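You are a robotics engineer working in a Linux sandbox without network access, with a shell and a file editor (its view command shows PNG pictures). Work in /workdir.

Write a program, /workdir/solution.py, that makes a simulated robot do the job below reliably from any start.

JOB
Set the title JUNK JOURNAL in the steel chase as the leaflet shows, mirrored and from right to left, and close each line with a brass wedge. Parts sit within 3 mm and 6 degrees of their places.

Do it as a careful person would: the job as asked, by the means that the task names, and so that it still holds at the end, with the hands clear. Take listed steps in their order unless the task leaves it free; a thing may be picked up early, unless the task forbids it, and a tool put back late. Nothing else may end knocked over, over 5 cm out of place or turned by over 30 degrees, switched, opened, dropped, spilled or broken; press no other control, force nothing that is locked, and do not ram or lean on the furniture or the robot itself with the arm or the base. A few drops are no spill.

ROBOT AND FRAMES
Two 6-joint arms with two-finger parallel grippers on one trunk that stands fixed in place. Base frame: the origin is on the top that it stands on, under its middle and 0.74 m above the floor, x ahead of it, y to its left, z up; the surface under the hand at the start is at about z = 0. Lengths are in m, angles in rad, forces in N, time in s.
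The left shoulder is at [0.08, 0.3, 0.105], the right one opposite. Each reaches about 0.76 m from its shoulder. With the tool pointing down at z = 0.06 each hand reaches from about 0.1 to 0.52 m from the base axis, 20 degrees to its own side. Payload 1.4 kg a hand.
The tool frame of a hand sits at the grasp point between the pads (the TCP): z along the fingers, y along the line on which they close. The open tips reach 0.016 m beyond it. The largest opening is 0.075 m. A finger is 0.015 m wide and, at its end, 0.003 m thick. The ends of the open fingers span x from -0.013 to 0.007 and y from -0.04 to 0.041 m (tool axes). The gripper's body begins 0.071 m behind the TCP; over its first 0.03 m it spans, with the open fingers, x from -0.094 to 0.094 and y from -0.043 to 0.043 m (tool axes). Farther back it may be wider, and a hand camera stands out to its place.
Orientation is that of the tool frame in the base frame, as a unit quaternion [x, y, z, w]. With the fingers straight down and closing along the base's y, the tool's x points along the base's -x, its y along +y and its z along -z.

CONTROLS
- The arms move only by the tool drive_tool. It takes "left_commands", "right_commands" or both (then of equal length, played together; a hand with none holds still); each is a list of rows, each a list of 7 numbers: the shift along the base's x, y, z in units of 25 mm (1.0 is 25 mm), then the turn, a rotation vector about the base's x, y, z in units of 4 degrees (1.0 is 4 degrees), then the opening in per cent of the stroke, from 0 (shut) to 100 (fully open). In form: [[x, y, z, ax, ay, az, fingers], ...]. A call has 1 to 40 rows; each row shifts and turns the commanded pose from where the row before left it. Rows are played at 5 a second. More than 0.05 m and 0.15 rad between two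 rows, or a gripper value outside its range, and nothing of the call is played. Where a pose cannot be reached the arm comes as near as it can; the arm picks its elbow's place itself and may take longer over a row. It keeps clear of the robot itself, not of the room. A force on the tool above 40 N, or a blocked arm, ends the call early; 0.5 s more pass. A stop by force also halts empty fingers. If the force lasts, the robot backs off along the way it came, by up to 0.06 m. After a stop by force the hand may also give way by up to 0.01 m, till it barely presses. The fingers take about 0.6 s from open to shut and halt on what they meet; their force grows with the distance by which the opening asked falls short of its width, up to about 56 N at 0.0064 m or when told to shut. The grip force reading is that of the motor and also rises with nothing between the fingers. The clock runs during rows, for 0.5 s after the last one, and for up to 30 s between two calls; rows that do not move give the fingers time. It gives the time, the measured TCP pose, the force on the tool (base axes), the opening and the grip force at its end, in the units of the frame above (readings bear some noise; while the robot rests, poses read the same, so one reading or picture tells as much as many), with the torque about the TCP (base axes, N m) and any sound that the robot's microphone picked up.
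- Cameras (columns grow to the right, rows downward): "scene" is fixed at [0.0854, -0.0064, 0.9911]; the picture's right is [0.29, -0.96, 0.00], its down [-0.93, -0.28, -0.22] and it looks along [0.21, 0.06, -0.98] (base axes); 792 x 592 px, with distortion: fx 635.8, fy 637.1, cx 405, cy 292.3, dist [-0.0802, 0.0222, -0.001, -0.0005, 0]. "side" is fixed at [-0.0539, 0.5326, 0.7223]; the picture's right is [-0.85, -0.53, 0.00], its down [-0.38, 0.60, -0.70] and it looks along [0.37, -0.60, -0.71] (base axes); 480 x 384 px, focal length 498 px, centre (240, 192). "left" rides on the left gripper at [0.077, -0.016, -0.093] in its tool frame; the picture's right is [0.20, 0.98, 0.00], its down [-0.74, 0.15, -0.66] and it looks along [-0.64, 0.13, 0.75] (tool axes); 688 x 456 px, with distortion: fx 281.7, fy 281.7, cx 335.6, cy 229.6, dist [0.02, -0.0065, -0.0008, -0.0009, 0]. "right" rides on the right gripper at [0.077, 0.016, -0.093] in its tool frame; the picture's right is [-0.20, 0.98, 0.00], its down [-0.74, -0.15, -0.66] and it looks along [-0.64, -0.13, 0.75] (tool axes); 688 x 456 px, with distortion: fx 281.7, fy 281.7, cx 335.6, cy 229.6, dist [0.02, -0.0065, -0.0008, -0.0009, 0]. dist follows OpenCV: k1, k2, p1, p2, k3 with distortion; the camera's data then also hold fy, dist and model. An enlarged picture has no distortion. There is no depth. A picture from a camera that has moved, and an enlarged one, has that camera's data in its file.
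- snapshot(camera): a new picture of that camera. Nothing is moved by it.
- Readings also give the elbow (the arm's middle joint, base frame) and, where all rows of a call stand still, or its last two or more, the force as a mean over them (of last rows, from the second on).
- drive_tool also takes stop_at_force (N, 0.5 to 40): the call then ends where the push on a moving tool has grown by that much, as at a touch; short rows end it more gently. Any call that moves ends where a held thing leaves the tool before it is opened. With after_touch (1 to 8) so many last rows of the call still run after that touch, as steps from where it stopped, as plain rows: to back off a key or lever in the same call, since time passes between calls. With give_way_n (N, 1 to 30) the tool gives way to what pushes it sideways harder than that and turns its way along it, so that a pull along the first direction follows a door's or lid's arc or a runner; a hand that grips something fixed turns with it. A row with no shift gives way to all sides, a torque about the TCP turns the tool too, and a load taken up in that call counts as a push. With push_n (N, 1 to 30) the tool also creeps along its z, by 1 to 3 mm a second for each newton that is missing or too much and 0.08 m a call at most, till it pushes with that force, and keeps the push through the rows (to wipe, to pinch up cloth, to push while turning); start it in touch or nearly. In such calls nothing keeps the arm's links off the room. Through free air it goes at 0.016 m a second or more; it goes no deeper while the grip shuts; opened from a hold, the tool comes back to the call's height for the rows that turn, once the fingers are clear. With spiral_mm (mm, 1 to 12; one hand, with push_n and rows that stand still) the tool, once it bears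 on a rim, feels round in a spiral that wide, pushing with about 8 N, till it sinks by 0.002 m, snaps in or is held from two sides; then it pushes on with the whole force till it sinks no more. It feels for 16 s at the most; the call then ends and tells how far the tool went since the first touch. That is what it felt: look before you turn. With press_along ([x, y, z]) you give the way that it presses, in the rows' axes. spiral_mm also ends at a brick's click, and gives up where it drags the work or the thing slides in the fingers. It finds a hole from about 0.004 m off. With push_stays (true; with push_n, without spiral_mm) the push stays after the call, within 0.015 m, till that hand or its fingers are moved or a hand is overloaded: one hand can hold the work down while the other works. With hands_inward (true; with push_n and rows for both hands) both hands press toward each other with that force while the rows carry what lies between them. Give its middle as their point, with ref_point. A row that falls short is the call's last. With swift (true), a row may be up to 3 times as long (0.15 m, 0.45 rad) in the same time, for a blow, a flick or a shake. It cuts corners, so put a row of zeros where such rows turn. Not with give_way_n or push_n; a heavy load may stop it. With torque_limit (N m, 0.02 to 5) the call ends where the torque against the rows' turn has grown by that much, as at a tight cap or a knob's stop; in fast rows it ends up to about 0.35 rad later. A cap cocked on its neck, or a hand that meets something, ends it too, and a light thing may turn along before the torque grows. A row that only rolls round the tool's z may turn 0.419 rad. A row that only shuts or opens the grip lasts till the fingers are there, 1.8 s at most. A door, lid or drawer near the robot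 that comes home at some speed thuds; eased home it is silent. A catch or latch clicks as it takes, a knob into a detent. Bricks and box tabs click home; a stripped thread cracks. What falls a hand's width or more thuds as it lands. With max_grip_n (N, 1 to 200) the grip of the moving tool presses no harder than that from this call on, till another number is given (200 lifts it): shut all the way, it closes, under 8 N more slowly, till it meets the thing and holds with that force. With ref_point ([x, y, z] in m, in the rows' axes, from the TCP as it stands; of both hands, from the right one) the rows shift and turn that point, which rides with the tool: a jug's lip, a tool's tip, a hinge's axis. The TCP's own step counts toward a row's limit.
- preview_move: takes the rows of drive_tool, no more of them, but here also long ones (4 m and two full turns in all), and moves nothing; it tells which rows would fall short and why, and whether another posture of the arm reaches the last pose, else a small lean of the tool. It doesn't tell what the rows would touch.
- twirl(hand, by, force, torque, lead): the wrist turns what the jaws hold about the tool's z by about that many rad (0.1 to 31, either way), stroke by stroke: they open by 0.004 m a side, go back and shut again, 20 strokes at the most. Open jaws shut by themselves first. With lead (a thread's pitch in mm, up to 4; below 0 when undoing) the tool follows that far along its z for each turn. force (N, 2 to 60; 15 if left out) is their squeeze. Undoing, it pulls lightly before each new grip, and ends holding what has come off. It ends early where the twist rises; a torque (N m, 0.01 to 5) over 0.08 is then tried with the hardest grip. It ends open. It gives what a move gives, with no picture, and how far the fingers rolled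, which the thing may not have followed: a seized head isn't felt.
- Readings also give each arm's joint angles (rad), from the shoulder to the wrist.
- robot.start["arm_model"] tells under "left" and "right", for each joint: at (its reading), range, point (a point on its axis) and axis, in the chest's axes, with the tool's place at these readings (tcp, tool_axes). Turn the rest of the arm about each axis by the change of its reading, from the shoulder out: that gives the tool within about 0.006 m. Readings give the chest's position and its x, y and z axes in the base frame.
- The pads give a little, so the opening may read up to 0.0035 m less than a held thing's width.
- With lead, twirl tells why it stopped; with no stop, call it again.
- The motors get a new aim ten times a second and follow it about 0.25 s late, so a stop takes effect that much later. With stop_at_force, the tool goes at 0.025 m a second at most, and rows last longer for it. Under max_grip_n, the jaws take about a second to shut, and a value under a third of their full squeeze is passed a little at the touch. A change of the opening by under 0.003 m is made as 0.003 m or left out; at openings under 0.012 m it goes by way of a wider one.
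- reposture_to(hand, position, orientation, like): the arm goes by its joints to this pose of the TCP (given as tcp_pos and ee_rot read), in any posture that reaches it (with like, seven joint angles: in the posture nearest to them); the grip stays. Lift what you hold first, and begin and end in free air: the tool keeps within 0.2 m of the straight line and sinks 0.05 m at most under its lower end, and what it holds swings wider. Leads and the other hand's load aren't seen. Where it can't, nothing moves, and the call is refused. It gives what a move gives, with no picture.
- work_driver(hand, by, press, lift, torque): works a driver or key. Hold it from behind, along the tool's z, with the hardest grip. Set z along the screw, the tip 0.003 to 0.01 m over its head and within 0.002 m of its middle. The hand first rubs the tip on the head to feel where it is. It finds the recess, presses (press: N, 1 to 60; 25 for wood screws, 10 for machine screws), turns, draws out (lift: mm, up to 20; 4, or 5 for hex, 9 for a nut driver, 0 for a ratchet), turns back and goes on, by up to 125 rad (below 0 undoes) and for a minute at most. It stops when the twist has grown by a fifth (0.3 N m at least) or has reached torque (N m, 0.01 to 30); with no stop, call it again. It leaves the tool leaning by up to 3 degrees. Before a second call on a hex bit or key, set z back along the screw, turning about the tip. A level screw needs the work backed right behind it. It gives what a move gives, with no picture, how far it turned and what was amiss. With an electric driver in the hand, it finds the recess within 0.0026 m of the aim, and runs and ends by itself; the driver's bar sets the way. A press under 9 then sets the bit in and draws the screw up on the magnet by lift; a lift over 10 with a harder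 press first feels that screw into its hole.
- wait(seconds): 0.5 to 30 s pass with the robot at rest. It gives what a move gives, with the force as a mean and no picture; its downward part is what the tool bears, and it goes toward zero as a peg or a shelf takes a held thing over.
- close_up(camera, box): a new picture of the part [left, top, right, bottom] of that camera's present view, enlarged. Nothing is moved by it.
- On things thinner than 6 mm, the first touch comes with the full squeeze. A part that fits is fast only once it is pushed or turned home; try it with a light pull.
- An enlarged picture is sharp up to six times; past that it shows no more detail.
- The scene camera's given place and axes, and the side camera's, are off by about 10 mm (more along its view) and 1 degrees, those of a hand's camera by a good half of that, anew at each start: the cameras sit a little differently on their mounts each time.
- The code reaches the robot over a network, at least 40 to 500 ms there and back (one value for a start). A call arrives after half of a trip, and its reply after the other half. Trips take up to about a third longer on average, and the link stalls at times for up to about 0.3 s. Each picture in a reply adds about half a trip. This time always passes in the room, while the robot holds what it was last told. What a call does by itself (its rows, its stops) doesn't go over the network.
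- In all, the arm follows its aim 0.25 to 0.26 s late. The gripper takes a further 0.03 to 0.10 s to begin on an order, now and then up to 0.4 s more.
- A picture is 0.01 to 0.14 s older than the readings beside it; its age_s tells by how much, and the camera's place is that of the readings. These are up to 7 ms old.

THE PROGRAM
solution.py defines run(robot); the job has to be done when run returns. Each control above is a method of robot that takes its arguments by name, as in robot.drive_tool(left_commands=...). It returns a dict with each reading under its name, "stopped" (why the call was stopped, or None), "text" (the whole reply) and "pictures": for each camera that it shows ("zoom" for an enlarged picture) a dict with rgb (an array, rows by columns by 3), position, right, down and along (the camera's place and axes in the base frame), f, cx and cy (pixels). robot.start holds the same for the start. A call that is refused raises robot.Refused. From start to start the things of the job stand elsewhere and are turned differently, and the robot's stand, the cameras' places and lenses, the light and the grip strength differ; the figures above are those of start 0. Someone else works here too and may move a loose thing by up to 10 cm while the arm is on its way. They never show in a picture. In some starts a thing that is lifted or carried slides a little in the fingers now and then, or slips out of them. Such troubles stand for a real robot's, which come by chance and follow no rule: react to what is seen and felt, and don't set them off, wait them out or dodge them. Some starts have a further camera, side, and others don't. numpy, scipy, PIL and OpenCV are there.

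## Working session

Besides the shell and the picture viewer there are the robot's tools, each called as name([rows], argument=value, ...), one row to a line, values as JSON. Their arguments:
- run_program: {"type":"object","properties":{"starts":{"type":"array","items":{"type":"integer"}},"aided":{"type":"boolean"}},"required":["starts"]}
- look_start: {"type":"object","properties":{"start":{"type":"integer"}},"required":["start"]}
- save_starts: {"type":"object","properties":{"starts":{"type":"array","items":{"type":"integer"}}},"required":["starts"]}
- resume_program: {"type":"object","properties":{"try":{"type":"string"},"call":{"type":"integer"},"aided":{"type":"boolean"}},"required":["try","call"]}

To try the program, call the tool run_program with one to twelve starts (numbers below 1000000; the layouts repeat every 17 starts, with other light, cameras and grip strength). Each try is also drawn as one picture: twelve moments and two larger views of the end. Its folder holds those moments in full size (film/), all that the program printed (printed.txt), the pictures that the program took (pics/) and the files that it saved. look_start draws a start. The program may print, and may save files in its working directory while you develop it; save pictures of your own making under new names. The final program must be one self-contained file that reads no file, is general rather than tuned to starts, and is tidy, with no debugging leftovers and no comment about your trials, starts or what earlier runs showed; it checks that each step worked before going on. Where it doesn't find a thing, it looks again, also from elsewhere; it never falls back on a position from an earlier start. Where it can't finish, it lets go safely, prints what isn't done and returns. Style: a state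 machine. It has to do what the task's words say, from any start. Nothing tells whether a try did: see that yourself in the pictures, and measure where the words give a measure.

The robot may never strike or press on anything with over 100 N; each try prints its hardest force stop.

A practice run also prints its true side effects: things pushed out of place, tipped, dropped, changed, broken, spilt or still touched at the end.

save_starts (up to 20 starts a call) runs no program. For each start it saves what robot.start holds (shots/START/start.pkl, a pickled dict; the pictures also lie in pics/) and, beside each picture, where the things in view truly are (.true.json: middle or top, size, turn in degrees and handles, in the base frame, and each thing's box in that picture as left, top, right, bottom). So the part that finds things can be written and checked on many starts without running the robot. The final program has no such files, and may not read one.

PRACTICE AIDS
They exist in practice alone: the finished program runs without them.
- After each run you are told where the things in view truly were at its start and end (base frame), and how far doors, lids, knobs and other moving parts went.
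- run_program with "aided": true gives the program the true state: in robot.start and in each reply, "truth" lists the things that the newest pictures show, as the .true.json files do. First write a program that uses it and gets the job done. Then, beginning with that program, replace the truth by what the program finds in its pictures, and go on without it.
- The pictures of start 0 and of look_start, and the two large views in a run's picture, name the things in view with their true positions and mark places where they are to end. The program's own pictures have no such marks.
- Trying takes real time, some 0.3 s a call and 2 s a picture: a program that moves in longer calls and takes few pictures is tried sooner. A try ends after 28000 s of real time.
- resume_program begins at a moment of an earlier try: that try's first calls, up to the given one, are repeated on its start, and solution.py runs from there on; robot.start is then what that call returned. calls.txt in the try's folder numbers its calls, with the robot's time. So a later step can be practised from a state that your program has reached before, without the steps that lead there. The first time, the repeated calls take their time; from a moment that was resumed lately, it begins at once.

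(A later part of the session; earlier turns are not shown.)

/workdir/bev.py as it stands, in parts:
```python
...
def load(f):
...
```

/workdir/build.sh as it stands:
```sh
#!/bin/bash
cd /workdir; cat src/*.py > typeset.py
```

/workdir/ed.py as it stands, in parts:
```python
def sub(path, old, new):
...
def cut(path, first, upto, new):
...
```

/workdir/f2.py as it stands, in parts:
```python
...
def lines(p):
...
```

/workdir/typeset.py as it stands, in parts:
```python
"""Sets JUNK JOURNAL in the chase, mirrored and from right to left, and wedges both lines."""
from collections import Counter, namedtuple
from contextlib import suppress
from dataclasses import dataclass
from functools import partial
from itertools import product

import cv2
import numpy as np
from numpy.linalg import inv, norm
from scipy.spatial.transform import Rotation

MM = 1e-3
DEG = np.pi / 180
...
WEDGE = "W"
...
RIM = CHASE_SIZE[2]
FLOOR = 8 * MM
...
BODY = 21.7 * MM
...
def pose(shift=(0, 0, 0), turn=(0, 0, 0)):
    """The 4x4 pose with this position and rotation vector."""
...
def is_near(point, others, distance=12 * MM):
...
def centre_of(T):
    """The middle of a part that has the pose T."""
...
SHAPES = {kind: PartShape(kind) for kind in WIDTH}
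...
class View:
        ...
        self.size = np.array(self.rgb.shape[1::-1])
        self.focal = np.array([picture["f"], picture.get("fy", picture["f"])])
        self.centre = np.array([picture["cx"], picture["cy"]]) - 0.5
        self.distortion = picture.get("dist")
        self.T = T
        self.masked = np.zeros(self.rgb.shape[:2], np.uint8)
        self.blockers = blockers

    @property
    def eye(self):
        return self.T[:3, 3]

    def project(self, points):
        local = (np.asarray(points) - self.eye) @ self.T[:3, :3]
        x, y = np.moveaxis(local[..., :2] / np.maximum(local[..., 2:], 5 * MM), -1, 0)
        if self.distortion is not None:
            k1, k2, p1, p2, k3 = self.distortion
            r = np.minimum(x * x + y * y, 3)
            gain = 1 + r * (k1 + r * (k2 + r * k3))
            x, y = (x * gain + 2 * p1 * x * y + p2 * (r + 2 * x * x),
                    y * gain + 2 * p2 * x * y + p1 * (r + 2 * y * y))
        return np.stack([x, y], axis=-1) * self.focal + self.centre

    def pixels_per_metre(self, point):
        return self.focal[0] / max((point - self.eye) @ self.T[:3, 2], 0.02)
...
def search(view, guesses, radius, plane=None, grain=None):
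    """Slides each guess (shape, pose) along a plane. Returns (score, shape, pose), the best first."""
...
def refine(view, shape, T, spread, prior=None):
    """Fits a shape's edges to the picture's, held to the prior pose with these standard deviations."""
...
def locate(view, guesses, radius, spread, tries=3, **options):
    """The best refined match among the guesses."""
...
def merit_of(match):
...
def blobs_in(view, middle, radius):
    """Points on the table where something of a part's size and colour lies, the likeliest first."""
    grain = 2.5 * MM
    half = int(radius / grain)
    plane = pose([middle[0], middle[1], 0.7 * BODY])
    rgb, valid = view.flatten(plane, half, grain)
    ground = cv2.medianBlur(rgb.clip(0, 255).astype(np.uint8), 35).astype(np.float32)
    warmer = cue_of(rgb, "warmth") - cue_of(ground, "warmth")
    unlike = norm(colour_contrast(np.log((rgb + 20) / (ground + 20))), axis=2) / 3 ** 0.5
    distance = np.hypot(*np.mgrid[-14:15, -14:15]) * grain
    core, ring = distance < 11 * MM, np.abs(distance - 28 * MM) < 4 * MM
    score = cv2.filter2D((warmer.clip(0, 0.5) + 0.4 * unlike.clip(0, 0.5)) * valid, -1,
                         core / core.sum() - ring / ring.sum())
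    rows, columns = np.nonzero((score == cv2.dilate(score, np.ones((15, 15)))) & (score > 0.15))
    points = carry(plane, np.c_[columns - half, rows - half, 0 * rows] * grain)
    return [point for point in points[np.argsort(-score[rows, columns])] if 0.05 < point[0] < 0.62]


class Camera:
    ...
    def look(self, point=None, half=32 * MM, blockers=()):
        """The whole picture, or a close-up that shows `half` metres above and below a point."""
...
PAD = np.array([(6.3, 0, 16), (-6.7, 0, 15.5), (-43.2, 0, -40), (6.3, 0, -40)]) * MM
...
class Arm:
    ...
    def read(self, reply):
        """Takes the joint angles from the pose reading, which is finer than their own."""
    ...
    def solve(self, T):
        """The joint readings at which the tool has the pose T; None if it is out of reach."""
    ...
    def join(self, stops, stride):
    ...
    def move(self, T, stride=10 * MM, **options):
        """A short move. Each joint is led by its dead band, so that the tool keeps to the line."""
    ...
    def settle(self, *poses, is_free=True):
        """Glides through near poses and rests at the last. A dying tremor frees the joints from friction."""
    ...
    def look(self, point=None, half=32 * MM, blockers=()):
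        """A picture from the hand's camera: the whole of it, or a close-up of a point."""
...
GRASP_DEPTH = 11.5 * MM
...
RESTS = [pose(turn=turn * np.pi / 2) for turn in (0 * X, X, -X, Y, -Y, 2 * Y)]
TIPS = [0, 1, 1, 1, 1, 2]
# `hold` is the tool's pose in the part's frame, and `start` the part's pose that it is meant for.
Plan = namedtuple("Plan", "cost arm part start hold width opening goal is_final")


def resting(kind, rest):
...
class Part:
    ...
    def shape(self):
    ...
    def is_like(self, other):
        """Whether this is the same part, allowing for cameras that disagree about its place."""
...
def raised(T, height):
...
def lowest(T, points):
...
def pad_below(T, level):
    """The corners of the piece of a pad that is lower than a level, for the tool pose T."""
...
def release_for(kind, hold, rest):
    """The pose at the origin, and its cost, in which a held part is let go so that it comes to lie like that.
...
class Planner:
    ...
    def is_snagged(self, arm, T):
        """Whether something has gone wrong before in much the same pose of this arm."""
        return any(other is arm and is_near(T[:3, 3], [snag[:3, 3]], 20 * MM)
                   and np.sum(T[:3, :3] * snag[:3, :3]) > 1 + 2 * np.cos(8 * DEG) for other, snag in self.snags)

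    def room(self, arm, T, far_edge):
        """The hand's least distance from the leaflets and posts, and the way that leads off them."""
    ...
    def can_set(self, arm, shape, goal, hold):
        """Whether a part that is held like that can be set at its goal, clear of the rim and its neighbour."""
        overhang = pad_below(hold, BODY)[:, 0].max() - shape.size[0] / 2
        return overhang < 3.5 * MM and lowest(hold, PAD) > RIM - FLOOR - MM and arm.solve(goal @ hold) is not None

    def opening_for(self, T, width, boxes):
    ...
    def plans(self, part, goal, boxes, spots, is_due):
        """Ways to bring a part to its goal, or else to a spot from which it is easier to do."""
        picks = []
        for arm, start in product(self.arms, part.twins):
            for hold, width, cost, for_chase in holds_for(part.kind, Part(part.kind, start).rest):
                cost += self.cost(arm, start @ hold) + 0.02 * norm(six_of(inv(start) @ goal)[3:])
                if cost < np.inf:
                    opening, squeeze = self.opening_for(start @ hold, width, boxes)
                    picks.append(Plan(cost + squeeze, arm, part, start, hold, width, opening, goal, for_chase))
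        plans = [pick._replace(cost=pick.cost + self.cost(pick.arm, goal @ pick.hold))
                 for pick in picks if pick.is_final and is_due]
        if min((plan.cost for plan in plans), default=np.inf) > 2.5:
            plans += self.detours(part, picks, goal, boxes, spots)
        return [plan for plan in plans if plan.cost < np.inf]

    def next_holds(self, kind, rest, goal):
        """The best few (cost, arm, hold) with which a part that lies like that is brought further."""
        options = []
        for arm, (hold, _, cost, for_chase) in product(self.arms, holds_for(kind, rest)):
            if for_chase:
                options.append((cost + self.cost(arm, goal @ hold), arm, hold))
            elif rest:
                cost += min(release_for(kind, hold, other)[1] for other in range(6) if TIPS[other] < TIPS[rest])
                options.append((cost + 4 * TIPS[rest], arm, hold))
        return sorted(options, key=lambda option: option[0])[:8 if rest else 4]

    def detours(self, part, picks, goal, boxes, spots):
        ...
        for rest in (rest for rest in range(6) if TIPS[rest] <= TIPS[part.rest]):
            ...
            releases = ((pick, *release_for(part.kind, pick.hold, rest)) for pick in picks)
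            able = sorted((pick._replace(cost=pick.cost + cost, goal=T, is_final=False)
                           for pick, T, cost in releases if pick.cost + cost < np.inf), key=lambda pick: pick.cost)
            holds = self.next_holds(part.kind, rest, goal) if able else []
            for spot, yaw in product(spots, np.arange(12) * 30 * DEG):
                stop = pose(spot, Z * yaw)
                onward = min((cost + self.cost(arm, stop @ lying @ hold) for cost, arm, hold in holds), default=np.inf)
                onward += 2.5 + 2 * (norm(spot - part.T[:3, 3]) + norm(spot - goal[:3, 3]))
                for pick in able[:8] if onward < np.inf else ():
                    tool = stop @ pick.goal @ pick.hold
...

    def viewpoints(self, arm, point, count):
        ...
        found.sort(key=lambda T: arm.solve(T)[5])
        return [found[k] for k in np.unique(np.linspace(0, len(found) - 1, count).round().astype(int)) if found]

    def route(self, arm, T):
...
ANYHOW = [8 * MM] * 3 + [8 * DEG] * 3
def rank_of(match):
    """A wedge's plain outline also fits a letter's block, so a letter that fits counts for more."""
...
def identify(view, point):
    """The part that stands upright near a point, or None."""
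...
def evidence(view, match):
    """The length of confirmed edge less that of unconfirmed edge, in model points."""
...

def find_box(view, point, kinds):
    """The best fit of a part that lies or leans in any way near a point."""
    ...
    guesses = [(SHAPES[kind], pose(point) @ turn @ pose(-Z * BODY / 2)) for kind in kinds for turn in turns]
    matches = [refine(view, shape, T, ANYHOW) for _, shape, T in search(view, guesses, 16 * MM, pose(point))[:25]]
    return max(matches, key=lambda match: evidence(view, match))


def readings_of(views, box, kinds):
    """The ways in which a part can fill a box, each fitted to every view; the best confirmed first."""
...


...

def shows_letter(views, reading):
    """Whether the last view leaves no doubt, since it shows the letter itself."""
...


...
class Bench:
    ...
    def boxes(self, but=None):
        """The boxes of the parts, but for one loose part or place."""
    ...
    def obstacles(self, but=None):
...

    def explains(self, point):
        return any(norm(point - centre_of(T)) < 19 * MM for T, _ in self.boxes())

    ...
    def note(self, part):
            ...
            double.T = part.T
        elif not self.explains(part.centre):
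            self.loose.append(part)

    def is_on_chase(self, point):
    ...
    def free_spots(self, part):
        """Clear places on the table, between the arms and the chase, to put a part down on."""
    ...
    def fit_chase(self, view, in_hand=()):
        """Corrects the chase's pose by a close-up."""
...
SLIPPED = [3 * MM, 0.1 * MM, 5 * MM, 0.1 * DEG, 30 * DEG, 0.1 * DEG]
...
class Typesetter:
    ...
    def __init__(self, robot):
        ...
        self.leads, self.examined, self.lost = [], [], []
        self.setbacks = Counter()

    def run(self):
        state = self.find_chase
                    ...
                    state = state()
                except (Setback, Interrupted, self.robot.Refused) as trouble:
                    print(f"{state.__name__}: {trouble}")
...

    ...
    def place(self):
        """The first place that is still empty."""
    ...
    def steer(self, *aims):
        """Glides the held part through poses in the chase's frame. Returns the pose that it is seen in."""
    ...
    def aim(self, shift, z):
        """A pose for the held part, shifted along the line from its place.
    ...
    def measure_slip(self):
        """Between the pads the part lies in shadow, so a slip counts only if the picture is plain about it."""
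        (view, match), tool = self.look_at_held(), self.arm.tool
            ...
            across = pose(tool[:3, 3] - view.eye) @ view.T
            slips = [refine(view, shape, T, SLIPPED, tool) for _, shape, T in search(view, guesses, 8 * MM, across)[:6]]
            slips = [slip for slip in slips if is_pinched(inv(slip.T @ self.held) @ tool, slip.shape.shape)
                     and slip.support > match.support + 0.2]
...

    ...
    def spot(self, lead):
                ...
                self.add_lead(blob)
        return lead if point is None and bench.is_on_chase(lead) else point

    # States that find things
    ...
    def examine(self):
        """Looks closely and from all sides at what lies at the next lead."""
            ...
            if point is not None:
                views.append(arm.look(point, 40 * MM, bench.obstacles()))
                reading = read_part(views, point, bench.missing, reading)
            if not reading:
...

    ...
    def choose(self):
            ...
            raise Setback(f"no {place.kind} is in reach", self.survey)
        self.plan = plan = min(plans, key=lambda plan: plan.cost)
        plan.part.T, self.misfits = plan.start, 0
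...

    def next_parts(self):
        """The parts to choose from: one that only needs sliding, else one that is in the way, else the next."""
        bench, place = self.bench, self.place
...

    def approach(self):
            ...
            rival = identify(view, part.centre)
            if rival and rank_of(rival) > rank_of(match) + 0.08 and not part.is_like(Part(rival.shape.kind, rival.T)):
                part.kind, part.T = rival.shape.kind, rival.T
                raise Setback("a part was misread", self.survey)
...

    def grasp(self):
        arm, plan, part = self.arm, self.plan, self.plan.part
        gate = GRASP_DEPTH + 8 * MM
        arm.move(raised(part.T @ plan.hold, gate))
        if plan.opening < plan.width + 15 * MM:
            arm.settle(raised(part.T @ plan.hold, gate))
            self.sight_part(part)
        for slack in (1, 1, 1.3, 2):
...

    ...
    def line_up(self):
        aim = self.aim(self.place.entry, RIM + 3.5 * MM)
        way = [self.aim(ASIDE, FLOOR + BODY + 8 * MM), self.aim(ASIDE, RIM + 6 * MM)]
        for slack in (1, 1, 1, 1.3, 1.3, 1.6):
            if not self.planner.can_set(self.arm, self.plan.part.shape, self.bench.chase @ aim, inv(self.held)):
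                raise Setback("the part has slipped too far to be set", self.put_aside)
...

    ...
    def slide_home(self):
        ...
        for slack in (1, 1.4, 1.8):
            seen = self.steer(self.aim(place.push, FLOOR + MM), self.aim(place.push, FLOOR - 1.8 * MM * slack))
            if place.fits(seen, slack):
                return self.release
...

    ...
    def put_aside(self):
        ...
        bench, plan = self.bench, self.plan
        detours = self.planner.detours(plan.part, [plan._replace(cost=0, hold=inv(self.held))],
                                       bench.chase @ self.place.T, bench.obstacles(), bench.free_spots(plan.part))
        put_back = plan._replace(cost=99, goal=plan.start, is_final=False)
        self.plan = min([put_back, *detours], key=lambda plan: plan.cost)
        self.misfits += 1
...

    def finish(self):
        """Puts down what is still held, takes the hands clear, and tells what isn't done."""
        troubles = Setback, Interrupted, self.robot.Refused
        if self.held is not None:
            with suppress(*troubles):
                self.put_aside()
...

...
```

View /workdir/pics/ov.png

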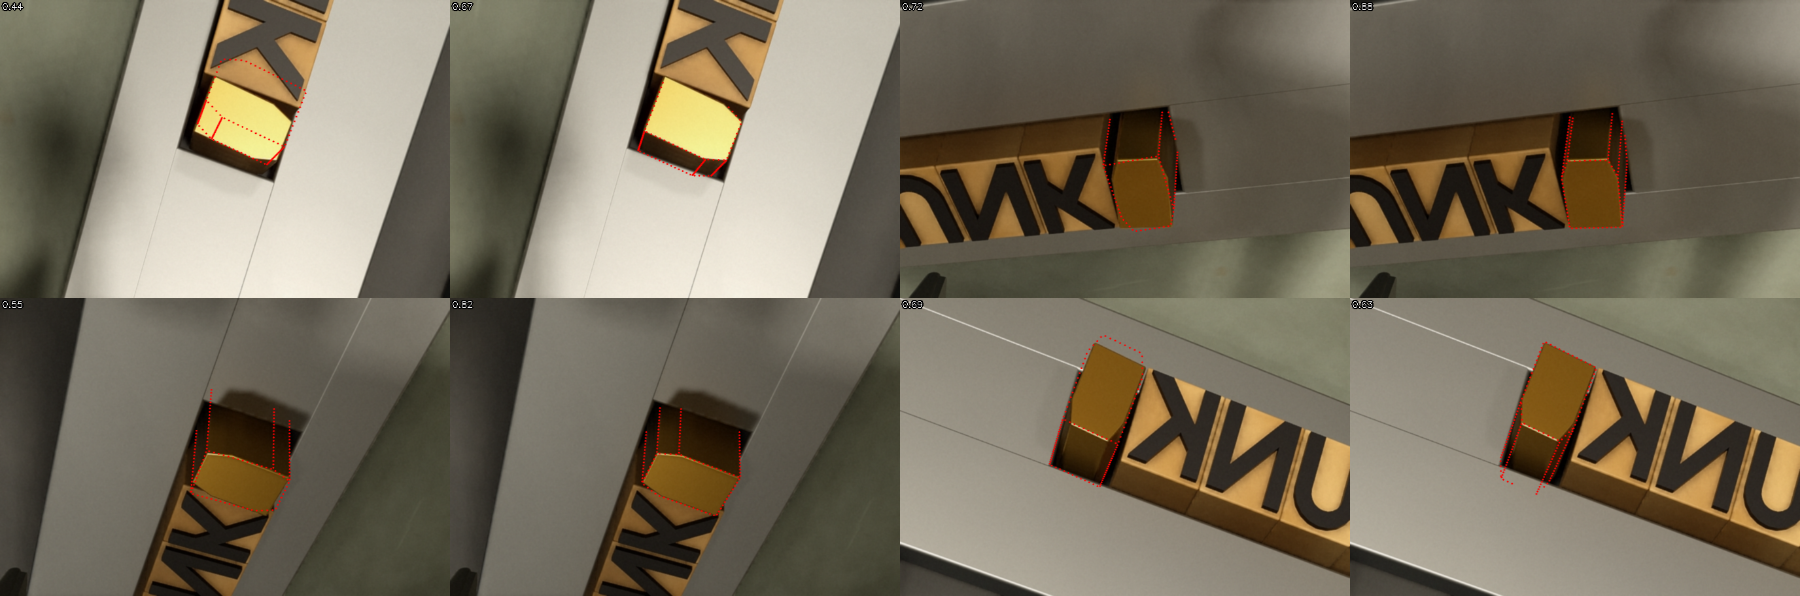

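```bash
cd /workdir && d=$(ls -d runs/025*131); n=$(grep -n "something lies" $d/log.txt | head -1 | cut -d: -f1); sed -n "$((n-42)),$((n+60))p" $d/log.txt | grep -v "   pic" | cut -c1-230
```

```text
 701.3 seating [ 52.2 -29.9  20.2   0.   -0.9   0.3] aim [ 52.5 -30.4   7. ]
 701.3 PRINT lower: the part doesn't enter the slot
 701.3 == recover 6 left cpu 91 call 350
 703.1    grip 24.0 force 52.0
 703.1 == carry 6 left cpu 91 call 351
 704.6    move err [ 0.5  0.4 -2.1  0.   0.1 -0.2] F [-0.3  0.1 -0.6]
 705.4 chase True [354.7  60.    0.   -0.   -0.1 -77. ] ekf [354.   59.6 -77.2] off [ -4.2  11.6  -4.8   6.7 -12.2   3.3]
 705.4 held [-1.  -0.1 -0.7  0.  -0.4 -0. ] kept 0.11/0.68 best 0.90  open 24.0 TRUE  o  [0.334, 0.008, 0.044] yaw 103.0 tilt 1
 705.4 == line_up 6 left cpu 91 call 355
 712.1    settle err [ 0.3  0.2  0.8  0.2 -0.1 -0.1] F [ 1.2 -0.5  0.6]
 712.1 held [-1.  -0.1 -0.7  0.  -0.4 -0. ] kept 0.11/0.68 TRUE  o  [0.335, 0.011, 0.019] yaw 103.0 tilt 1
 712.1 seating [ 46.3 -29.6  20.4   0.   -0.3  -0.2] aim [ 46.5 -30.4  19.5]
 716.0    settle err [ 0.4  0.1  0.8 -0.1 -0.1  0.1] F [-1.2  1.5  0.3]
 716.0 held [-1.  -0.1 -0.7  0.  -0.4 -0. ] kept 0.11/0.68 TRUE  o  [0.335, 0.011, 0.019] yaw 104.0 tilt 0
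 716.0 seating [ 46.2 -29.7  20.3   0.1  -0.2  -0. ] aim [ 46.5 -30.4  19.5]
 719.9    settle err [ 0.7  0.1  0.6 -0.1 -0.1 -0.3] F [-1.   0.3  0.2]
 719.9 held [-1.  -0.1 -0.7  0.  -0.4 -0. ] kept 0.10/0.68 TRUE  o  [0.335, 0.01, 0.019] yaw 104.0 tilt 0
 719.9 seating [ 46.4 -29.7  20.3   0.   -0.1   0.2] aim [ 46.5 -30.4  19.5]
 723.7    settle err [ 1.  -0.2  0.9 -0.1 -0.2  0.1] F [ 0.5 -1.1  1.3]
 723.7 held [-1.  -0.1 -0.7  0.  -0.4 -0. ] kept 0.15/0.68 TRUE  o  [0.335, 0.01, 0.019] yaw 104.0 tilt 0
 723.7 seating [ 47.  -29.7  20.3   0.2  -0.1  -0. ] aim [ 46.5 -30.4  19.5]
 723.7 == lower 6 left cpu 92 call 363
 729.2    settle err [-0.7  0.2 12.6 -0.2 -0.9 -0.1] F [-2.9  2.4  6.8]
 729.2 held [-1.  -0.1 -0.7  0.  -0.4 -0. ] kept 0.14/0.68 TRUE  o  [0.336, 0.005, 0.019] yaw 104.0 tilt 0
 729.2 seating [ 52.2 -29.8  20.2   0.1  -0.9   0.3] aim [ 52.5 -30.4   7. ]
 729.2 PRINT lower: the part doesn't enter the slot
 729.2 == recover 6 left cpu 92 call 365
 731.0    grip 24.0 force 52.1
 731.0 == put_aside 6 left cpu 92 call 366
 731.0 == set_down 6 left cpu 92 call 366
 732.6    move err [ 0.7  1.9 -3.8  0.   0.3 -0.1] F [-0.2  0.2 -1.2]
 734.8 held [-0. -0. -0.  0. -0. -0.] kept 0.14/0.68 best 0.89  open 24.0 TRUE  o  [0.356, -0.091, 0.047] yaw 92.0 tilt 1
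 737.2    move err [ 0.2  0.4  9.2 -0.3 -0.  -0.1] F [-0.2  1.2  6.4]
 741.9    settle err [ 1.2 -1.7 15.5 -0.6 -1.3  0.2] F [-1.3  0.5  4.6]
 741.9 PRINT set_down: something lies on the spot
 741.9 == put_aside 6 left cpu 93 call 371
 741.9 == set_down 6 left cpu 93 call 371
 743.6    move err [ 0.5  0.8 -6.4  0.4  0.6 -0.4] F [-0.6  0.4 -1. ]
 748.7 held [ 0. -0.  0.  0. -0. -0.] kept 0.16/0.68 best 0.90  open 24.0 TRUE  o  [0.251, -0.026, 0.04] yaw -180.0 tilt 1
 751.1    move err [ 0.3  0.5 10.8 -0.1 -0.6  0.3] F [-1.9  0.1  9.9]
 755.8    settle err [ 1.4  0.4 17.2  0.6 -1.3  0.2] F [-0.3  1.6  7. ]
 755.8 PRINT set_down: something lies on the spot
 755.8 == put_aside 6 left cpu 93 call 376
 755.8 == set_down 6 left cpu 93 call 376
 757.5    move err [ 0.6  1.2 -3.1 -0.3  0.   0.3] F [-0.3  0.2 -1. ]
 765.2 held [-0.  0. -0.  0. -0. -0.] kept 0.11/0.68 best 0.75  open 24.0 TRUE  o  [0.249, -0.095, 0.046] yaw 31.0 tilt 3
 767.6    move err [ 0.2  0.2 10.4 -0.5 -0.6 -0.4] F [ 1.6 -0.7  6.7]
 772.2    settle err [-1.2 -0.8 17.  -1.  -0.8  0.2] F [-0.2  1.5  5.4]
 772.2 PRINT set_down: something lies on the spot
 772.2 == put_aside 6 left cpu 94 call 381
 772.2 == set_down 6 left cpu 94 call 381
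 774.0    move err [ 0.7  0.5 -0.9  0.2 -0.1 -0.3] F [-0.8  0.2 -0.7]
 781.7 held [-1.3 -0.  14.8  0.  46.6  0. ] kept 0.25/0.68 best 0.88 SLIP [-1.3 -0.  14.8  0.  46.6  0. ] open 24.0 TRUE  o  [0.214, 0.046, 0.042] yaw -179.0 tilt 1
 787.5 PRINT set_down: out of reach
 787.5 == recover 6 left cpu 94 call 385
 789.0    grip 24.0 force 52.0
 789.0 == put_aside 6 left cpu 94 call 386
 789.0 == set_down 6 left cpu 94 call 386
 791.0    move err [  0.9   5.1 -34.7  -0.8  -0.3   0.5] F [-0.7 -0.9 -1.3]
 794.3 STOPPED stopped in row 13 (left hand): the held thing left the tool; the commanded pose is now the measured one
 794.3 PRINT set_down: stopped in row 13 (left hand): the held thing left the tool; the commanded pose is now the measured one
 794.3 == recover 6 left cpu 94 call 388
 795.7    grip 0.0 force 36.3
 795.7 == inspect 6 left cpu 94 call 389
 797.5    move err [-0.4  0.3 -1.5  0.1  0.   0.1] F [-0.2  0.  -0.7]
 805.0    grip 74.9 force 0.1
 805.0 chase True [353.3  59.3  -3.5  -0.1   0.  -77.1] ekf [354.1  59.3 -77.2] off [ -4.7  12.6  -9.1   8.1 -14.3   4. ]
 805.0    seat J [0.4 0.5 0.1] 0.96/0.73
 805.0    seat U [0.6 0.2 0.1] 0.87/0.76
 805.0    seat N [0.9 0.4 0. ] 0.88/0.88
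 805.0    seat K [1.1 0.3 0.1] 0.85/1.00
 805.0    seat W [-0.4 -0.1 -0.1] 1.00/1.00
 805.0    seat J None 0.92/0.21
 805.0    seat O None 0.25/0.60
 809.2 chase True [351.9  59.7  -1.4  -0.5   0.5 -77.5] ekf [353.8  59.5 -77.2] off [ -4.4  10.8  -8.1   7.1 -12.9   6.4]
 809.2    seat J [ 0.8 -0.3 -0.3] 0.88/0.88
 809.2    seat U [ 1.  -0.6  0.2] 0.66/0.89
 809.2    seat N [ 1.3 -0.3  0.1] 0.83/0.78
 809.2    seat K [ 1.5 -0.4 -0.1] 0.88/0.77
 809.2    seat W None 0.68/0.63
 809.2    seat J [ 0.8 -0.1  0.5] 0.99/0.51
 809.2    seat O None 0.21/0.76
 815.7 chase True [353.4  59.5  -0.2  -0.3   0.1 -77.5] ekf [353.8  59.5 -77.2] off [ -4.2  10.5  -8.    6.7 -12.4   7.2]
 815.7    seat J [ 0.1  0.4 -0.1] 0.88/0.74
 815.7    seat U [0.4 0.1 0.2] 0.69/0.86
 815.7    seat N [ 0.7  0.4 -0.1] 0.74/0.88
 815.7    seat K [0.9 0.3 0.1] 0.78/0.83
```

```bash
cd /workdir && cp -r src src_025 && cat > e1.py <<'E'
from ed import *
cut('b','def readings_of','def shows_letter','''def reading_of(views, box, kinds):
    """The way of filling a box with a part that the views confirm best, as one match for each view."""
    readings = []
    for kind, rest, quarter in product(kinds, RESTS, range(4)):
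        T = box.T @ pose(Z * BODY / 2, Z * quarter * np.pi / 2) @ rest @ pose(-Z * BODY / 2)
        plane = pose(centre_of(T))
        readings.append([locate(view, [(SHAPES[kind], T)], 6 * MM, ANYHOW, plane=plane) for view in views])
    return max(readings, key=partial(total_evidence, views))


def read_part(views, point, kinds, earlier):
    """What the views show at a point, given the reading of all but the last; empty if it is no part."""
    match = None if earlier else identify(views[0], point)
    if match and match.shape.kind != WEDGE:
        return [match]
    readings = [reading_of(views, max(earlier, key=merit_of), kinds)] if earlier else []
    if not readings or merit_of(readings[0][-1]) < 0.8:
        box = find_box(views[-1], point, kinds)
        readings += [reading_of(views, box, kinds)] if merit_of(box) > 0.5 else []
    best = max(readings, key=partial(total_evidence, views), default=[])
    return best if any(merit_of(match) > 0.5 for match in best) else []


''')
sub('b','''def find_box(''','''def total_evidence(views, reading):
    return sum(map(evidence, views, reading))


def find_box(''')
sub('b','''    def explains(self, point):
        return any(norm(point - centre_of(T)) < 19 * MM for T, _ in self.boxes())''','''    def explains(self, point, distance=19 * MM):
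        return any(norm(point - centre_of(T)) < distance for T, _ in self.boxes())''')
sub('b','''        elif not self.explains(part.centre):
            self.loose''','''        elif not self.explains(part.centre, (11 if self.is_on_chase(part.centre) else 19) * MM):
            self.loose''')
sub('v','if 0.05 < point[0] < 0.62]','if 0.05 < point[0] < 0.59]')
sub('j','''        return lead if point is None and bench.is_on_chase(lead) else point
''','''        if not bench.is_on_chase(lead):
            return point
        return np.r_[(lead if point is None else point)[:2], FLOOR + BODY / 2]
''')
sub('j','''                views.append(arm.look(point, 40 * MM, bench.obstacles()))
''','''                views.append(arm.look(point, 40 * MM))
                if bench.is_on_chase(point):
                    bench.fit_chase(views[-1])
                views[-1].blockers = bench.obstacles()
''')
sub('p','''    @property
    def rest(self):
        return int(np.argmax([rest[2, :3] @ self.T[2, :3] for rest in RESTS]))
''','''    @property
    def rest(self):
        return int(np.argmax([rest[2, :3] @ self.T[2, :3] for rest in RESTS]))

    @property
    def up(self):
        """The way that its top side faces."""
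        return self.T[:3, :3] @ RESTS[self.rest][2, :3]
''')
sub('j','''        gate = GRASP_DEPTH + 8 * MM
        arm.move(raised(part.T @ plan.hold, gate))
        if plan.opening < plan.width + 15 * MM:
            arm.settle(raised(part.T @ plan.hold, gate))
''','''        gate = pose(part.up * (GRASP_DEPTH + 8 * MM)) @ part.T @ plan.hold
        arm.move(gate)
        if plan.opening < plan.width + 15 * MM:
            arm.settle(gate)
''')
E
python e1.py && ./build.sh && cat > t1.py <<'E'
from bev import *
import time
for run,sets in (('135',((361,362,363,364),(593,594,595,596),(189,190,191,192),(366,367,368),(598,599,600,601))),('133',((388,389,390,391),))):
  r=glob.glob('runs/025*'+run)[0]
  for ns in sets:
    views=[];rd=[]
    for n in ns:
        d,v=load('%s/ov/%03d.pkl'%(r,n));views.append(v)
        if rd: p=centre_of(rd[-1].T)
        else: ray=v.T[:3,:3]@np.r_[(v.size/2-v.centre)/v.focal,1];p=v.eye+ray*(0.0108-v.eye[2])/ray[2];p[2]=FLOOR+BODY/2
        rd=read_part(views,p,'W',rd)
        if not rd: views=[]
        print(n,' '.join('%.2f/%.2f'%m[2:] for m in rd),*([np.round(centre_of(rd[-1].T)*1e3),Part('W',rd[-1].T).rest,'%.2f'%np.median([merit_of(m) for m in rd])] if rd else []))
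E
time python t1.py
```

```text
361 0.75/0.67 [421.   7.   9.] 3 0.75
362 0.68/0.89 0.86/0.80 [422.  13.  19.] 1 0.77
363 0.67/0.89 0.86/0.80 0.82/0.71 [421.  15.  20.] 1 0.82
364 0.67/0.89 0.86/0.80 0.82/0.71 0.63/0.96 [421.  14.  25.] 2 0.75
593 0.71/0.60 [420.   5.  24.] 1 0.71
594 0.68/0.91 0.88/0.77 [421.  13.  19.] 1 0.78
595 0.69/0.91 0.88/0.77 0.86/0.72 [422.  15.  20.] 1 0.86
596 0.68/0.91 0.88/0.77 0.86/0.72 0.68/0.94 [422.  13.  25.] 1 0.77
189 0.94/0.94 [419.  12.  21.] 0 0.94
190 0.95/0.94 0.98/1.00 [420.  14.  23.] 0 0.97
191 0.95/0.96 0.98/1.00 0.89/0.82 [420.  15.  21.] 0 0.95
192 0.95/0.96 0.98/1.00 0.89/0.82 0.92/1.00 [423.  14.  24.] 0 0.94
366 0.83/0.84 [420.  -8.  28.] 3 0.83
367 0.60/1.00 0.64/0.88 [418.  -7.  24.] 4 0.62
368 0.60/1.00 0.63/0.88 0.80/0.60 [420. -13.  25.] 3 0.63
598 1.00/0.20 [412. -37.  19.] 2 0.82
599 0.69/0.39 0.70/0.49 [418. -27.  21.] 2 0.69
600 0.69/0.61 0.55/1.00 0.95/0.43 [417. -26.  20.] 0 0.69
601 0.65/0.92 0.85/0.39 0.65/0.47 0.79/0.83 [418. -28.  25.] 4 0.72
388 0.81/1.00 [ 347. -265.   27.] 1 0.81
389 0.86/1.00 0.82/1.00 [ 344. -265.   23.] 1 0.84
390 0.87/1.00 0.82/1.00 0.91/0.64 [ 345. -266.   23.] 1 0.87
391 0.84/1.00 0.82/1.00 0.89/0.64 0.89/1.00 [ 346. -265.   26.] 1 0.86
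real	1m37.031s
user	1m35.987s
sys	0m0.077s
```

```bash
cd /workdir && awk 'length>110{print FILENAME":"FNR": "length}' src/*.py; cat > lint.py <<'E'
import ast,re,collections
s=open('/workdir/typeset.py').read();t=ast.parse(s)
uses=collections.Counter()
for n in ast.walk(t):
    if isinstance(n,ast.Name) and isinstance(n.ctx,ast.Load): uses[n.id]+=1
    if isinstance(n,ast.Attribute) and isinstance(n.ctx,ast.Load): uses[n.attr]+=1
for n in ast.walk(t):
    if isinstance(n,(ast.FunctionDef,ast.ClassDef)) and not uses[n.name] and not n.name.startswith('__'): print('unused def',n.name)
    if isinstance(n,ast.Name) and isinstance(n.ctx,ast.Store) and not uses[n.id] and n.id!='_': print('unused name',n.id,n.lineno)
    if isinstance(n,ast.Attribute) and isinstance(n.ctx,ast.Store) and not uses[n.attr]: print('unused attr',n.attr,n.lineno)
    if isinstance(n,ast.alias) and not uses[n.asname or n.name]: print('unused import',n.name)
    if isinstance(n,ast.FunctionDef):
        loads={m.id for m in ast.walk(n) if isinstance(m,ast.Name) and isinstance(m.ctx,ast.Load)}
        for m in ast.walk(n):
            if isinstance(m,ast.Name) and isinstance(m.ctx,ast.Store) and m.id not in loads and m.id!='_': print('unused local',n.name,m.id)
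        for a in n.args.args:
            if a.arg not in loads and a.arg!='self': print('unused arg',n.name,a.arg)
import builtins
defined={n.id for n in ast.walk(t) if isinstance(n,ast.Name) and isinstance(n.ctx,ast.Store)}|{n.name for n in ast.walk(t) if isinstance(n,(ast.FunctionDef,ast.ClassDef))}|{n.arg for n in ast.walk(t) if isinstance(n,ast.arg)}|{n.asname or n.name for n in ast.walk(t) if isinstance(n,ast.alias)}|{n.name for n in ast.walk(t) if isinstance(n,ast.ExceptHandler)}|set(dir(builtins))
print('undefined',{n.id for n in ast.walk(t) if isinstance(n,ast.Name)}-defined)
E
python lint.py
```

```text
src/60_plan.py:181: 112
src/60_plan.py:213: 111
src/60_plan.py:215: 114
src/60_plan.py:240: 111
src/60_plan.py:254: 112
src/60_plan.py:264: 115
src/60_plan.py:268: 119
src/60_plan.py:289: 112
src/65_bench.py:41: 114
src/70_job.py:177: 111
src/70_job.py:183: 120
src/70_job.py:367: 112
src/70_job.py:387: 118
src/70_job.py:434: 112
src/70_job.py:455: 111
src/70_job.py:511: 114
unused arg outline eye
undefined set()
```

```bash
cd /workdir && cat > e1.py <<'E'
from ed import *
sub('p','''        return any(other is arm and is_near(T[:3, 3], [snag[:3, 3]], 20 * MM)
                   and np.sum(T[:3, :3] * snag[:3, :3]) > 1 + 2 * np.cos(8 * DEG) for other, snag in self.snags)
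''','''        return any(other is arm and is_near(T[:3, 3], [snag[:3, 3]], 20 * MM)
                   and np.sum(T[:3, :3] * snag[:3, :3]) > 1 + 2 * np.cos(8 * DEG)
                   for other, snag in self.snags)
''')
sub('p','''        """Whether a part that is held like that can be set at its goal, clear of the rim and its neighbour."""
        overhang = pad_below(hold, BODY)[:, 0].max() - shape.size[0] / 2
        return overhang < 3.5 * MM and lowest(hold, PAD) > RIM - FLOOR - MM and arm.solve(goal @ hold) is not None
''','''        """Whether a part that is held like that can be set, clear of the rim and of its neighbour."""
        overhang = pad_below(hold, BODY)[:, 0].max() - shape.size[0] / 2
        is_clear = overhang < 3.5 * MM and lowest(hold, PAD) > RIM - FLOOR - MM
        return is_clear and arm.solve(goal @ hold) is not None
''')
sub('p','''                    picks.append(Plan(cost + squeeze, arm, part, start, hold, width, opening, goal, for_chase))
''','''                    cost += squeeze
                    picks.append(Plan(cost, arm, part, start, hold, width, opening, goal, for_chase))
''')
sub('p','''                cost += min(release_for(kind, hold, other)[1] for other in range(6) if TIPS[other] < TIPS[rest])
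''','''                better = [other for other in range(6) if TIPS[other] < TIPS[rest]]
                cost += min(release_for(kind, hold, other)[1] for other in better)
''')
sub('p','''            able = sorted((pick._replace(cost=pick.cost + cost, goal=T, is_final=False)
                           for pick, T, cost in releases if pick.cost + cost < np.inf), key=lambda pick: pick.cost)
''','''            able = sorted((pick._replace(cost=pick.cost + cost, goal=T, is_final=False)
                           for pick, T, cost in releases if pick.cost + cost < np.inf), key=COST)
''')
sub('p','''                onward = min((cost + self.cost(arm, stop @ lying @ hold) for cost, arm, hold in holds), default=np.inf)
''','''                onward = min((cost + self.cost(arm, stop @ lying @ hold) for cost, arm, hold in holds),
                             default=np.inf)
''')
sub('p','''        return [found[k] for k in np.unique(np.linspace(0, len(found) - 1, count).round().astype(int)) if found]
''','''        return [found[round(k)] for k in np.linspace(0, len(found) - 1, min(count, len(found)))]
''')
sub('p','''Plan = namedtuple("Plan", "cost arm part start hold width opening goal is_final")
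''','''Plan = namedtuple("Plan", "cost arm part start hold width opening goal is_final")
COST = attrgetter("cost")
''')
sub('h','''from itertools import product
''','''from itertools import product
from operator import attrgetter
''')
sub('j','min(plans, key=lambda plan: plan.cost)','min(plans, key=COST)')
sub('j','min([put_back, *detours], key=lambda plan: plan.cost)','min([put_back, *detours], key=COST)')
sub('b','''    matches = [refine(view, shape, T, ANYHOW) for _, shape, T in search(view, guesses, 16 * MM, pose(point))[:25]]
    return max(matches, key=lambda match: evidence(view, match))
''','''    found = search(view, guesses, 16 * MM, pose(point))[:25]
    return max((refine(view, shape, T, ANYHOW) for _, shape, T in found), key=partial(evidence, view))
''')
sub('j','''        """Between the pads the part lies in shadow, so a slip counts only if the picture is plain about it."""''','''        """Between the pads the part lies in shadow, so a slip counts only if the picture is plain."""''')
sub('j','''            slips = [refine(view, shape, T, SLIPPED, tool) for _, shape, T in search(view, guesses, 8 * MM, across)[:6]]
''','''            found = search(view, guesses, 8 * MM, across)[:6]
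            slips = [refine(view, shape, T, SLIPPED, tool) for _, shape, T in found]
''')
sub('j','''        """The parts to choose from: one that only needs sliding, else one that is in the way, else the next."""''','''        """What to take: a part that only needs sliding, else one that is in the way, else the next."""''')
sub('j','''            if rival and rank_of(rival) > rank_of(match) + 0.08 and not part.is_like(Part(rival.shape.kind, rival.T)):
                part.kind''','''            is_better = rival and rank_of(rival) > rank_of(match) + 0.08
            if is_better and not part.is_like(Part(rival.shape.kind, rival.T)):
                part.kind''')
sub('j','''        aim = self.aim(self.place.entry, RIM + 3.5 * MM)
        way''','''        shape, aim = self.plan.part.shape, self.aim(self.place.entry, RIM + 3.5 * MM)
        way''')
sub('j','self.planner.can_set(self.arm, self.plan.part.shape, self','self.planner.can_set(self.arm, shape, self')
sub('j','''            seen = self.steer(self.aim(place.push, FLOOR + MM), self.aim(place.push, FLOOR - 1.8 * MM * slack))
''','''            depth = 1.8 * MM * slack
            seen = self.steer(self.aim(place.push, FLOOR + MM), self.aim(place.push, FLOOR - depth))
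''')
sub('j','''        detours = self.planner.detours(plan.part, [plan._replace(cost=0, hold=inv(self.held))],
                                       bench.chase @ self.place.T, bench.obstacles(), bench.free_spots(plan.part))
''','''        picks, spots = [plan._replace(cost=0, hold=inv(self.held))], bench.free_spots(plan.part)
        detours = self.planner.detours(plan.part, picks, bench.chase @ self.place.T, bench.obstacles(), spots)
''')
sub('j','''                except (Setback, Interrupted, self.robot.Refused) as trouble:''','''                except self.troubles as trouble:''')
sub('j','''        self.setbacks = Counter()
''','''        self.setbacks = Counter()
        self.troubles = Setback, Interrupted, LinAlgError, robot.Refused
''')
sub('j','''        troubles = Setback, Interrupted, self.robot.Refused
''','')
s=open('src/70_job.py').read().replace('suppress(*troubles)','suppress(*self.troubles)');open('src/70_job.py','w').write(s)
sub('h','from numpy.linalg import inv, norm','from numpy.linalg import LinAlgError, inv, norm')
sub('h','''"""Sets JUNK JOURNAL in the chase, mirrored and from right to left, and wedges both lines."""
''','''"""Sets JUNK JOURNAL in the chase, mirrored and from right to left, and wedges both lines.

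The fixed cameras find the chase and the loose parts, and the hands' cameras guide every grasp and
every insertion; all of them work by fitting the parts' edges to the picture. The state machine:

    find_chase -> calibrate -> survey -> choose -> approach -> grasp -> carry -> line_up -> lower
    -> (slide_home) -> release -> choose ... -> inspect -> finish

A part that can't be set with one grasp is set down on the way and taken anew (set_down). After a
setback the machine goes on with recover, put_aside, inspect, survey or examine.
"""
''')
E
python e1.py && ./build.sh && python lint.py && awk 'length>110{print FILENAME":"FNR": "length}' src/*.py; cp typeset.py solution.py; python -c "import solution"
```

```text
unused arg outline eye
undefined set()
```

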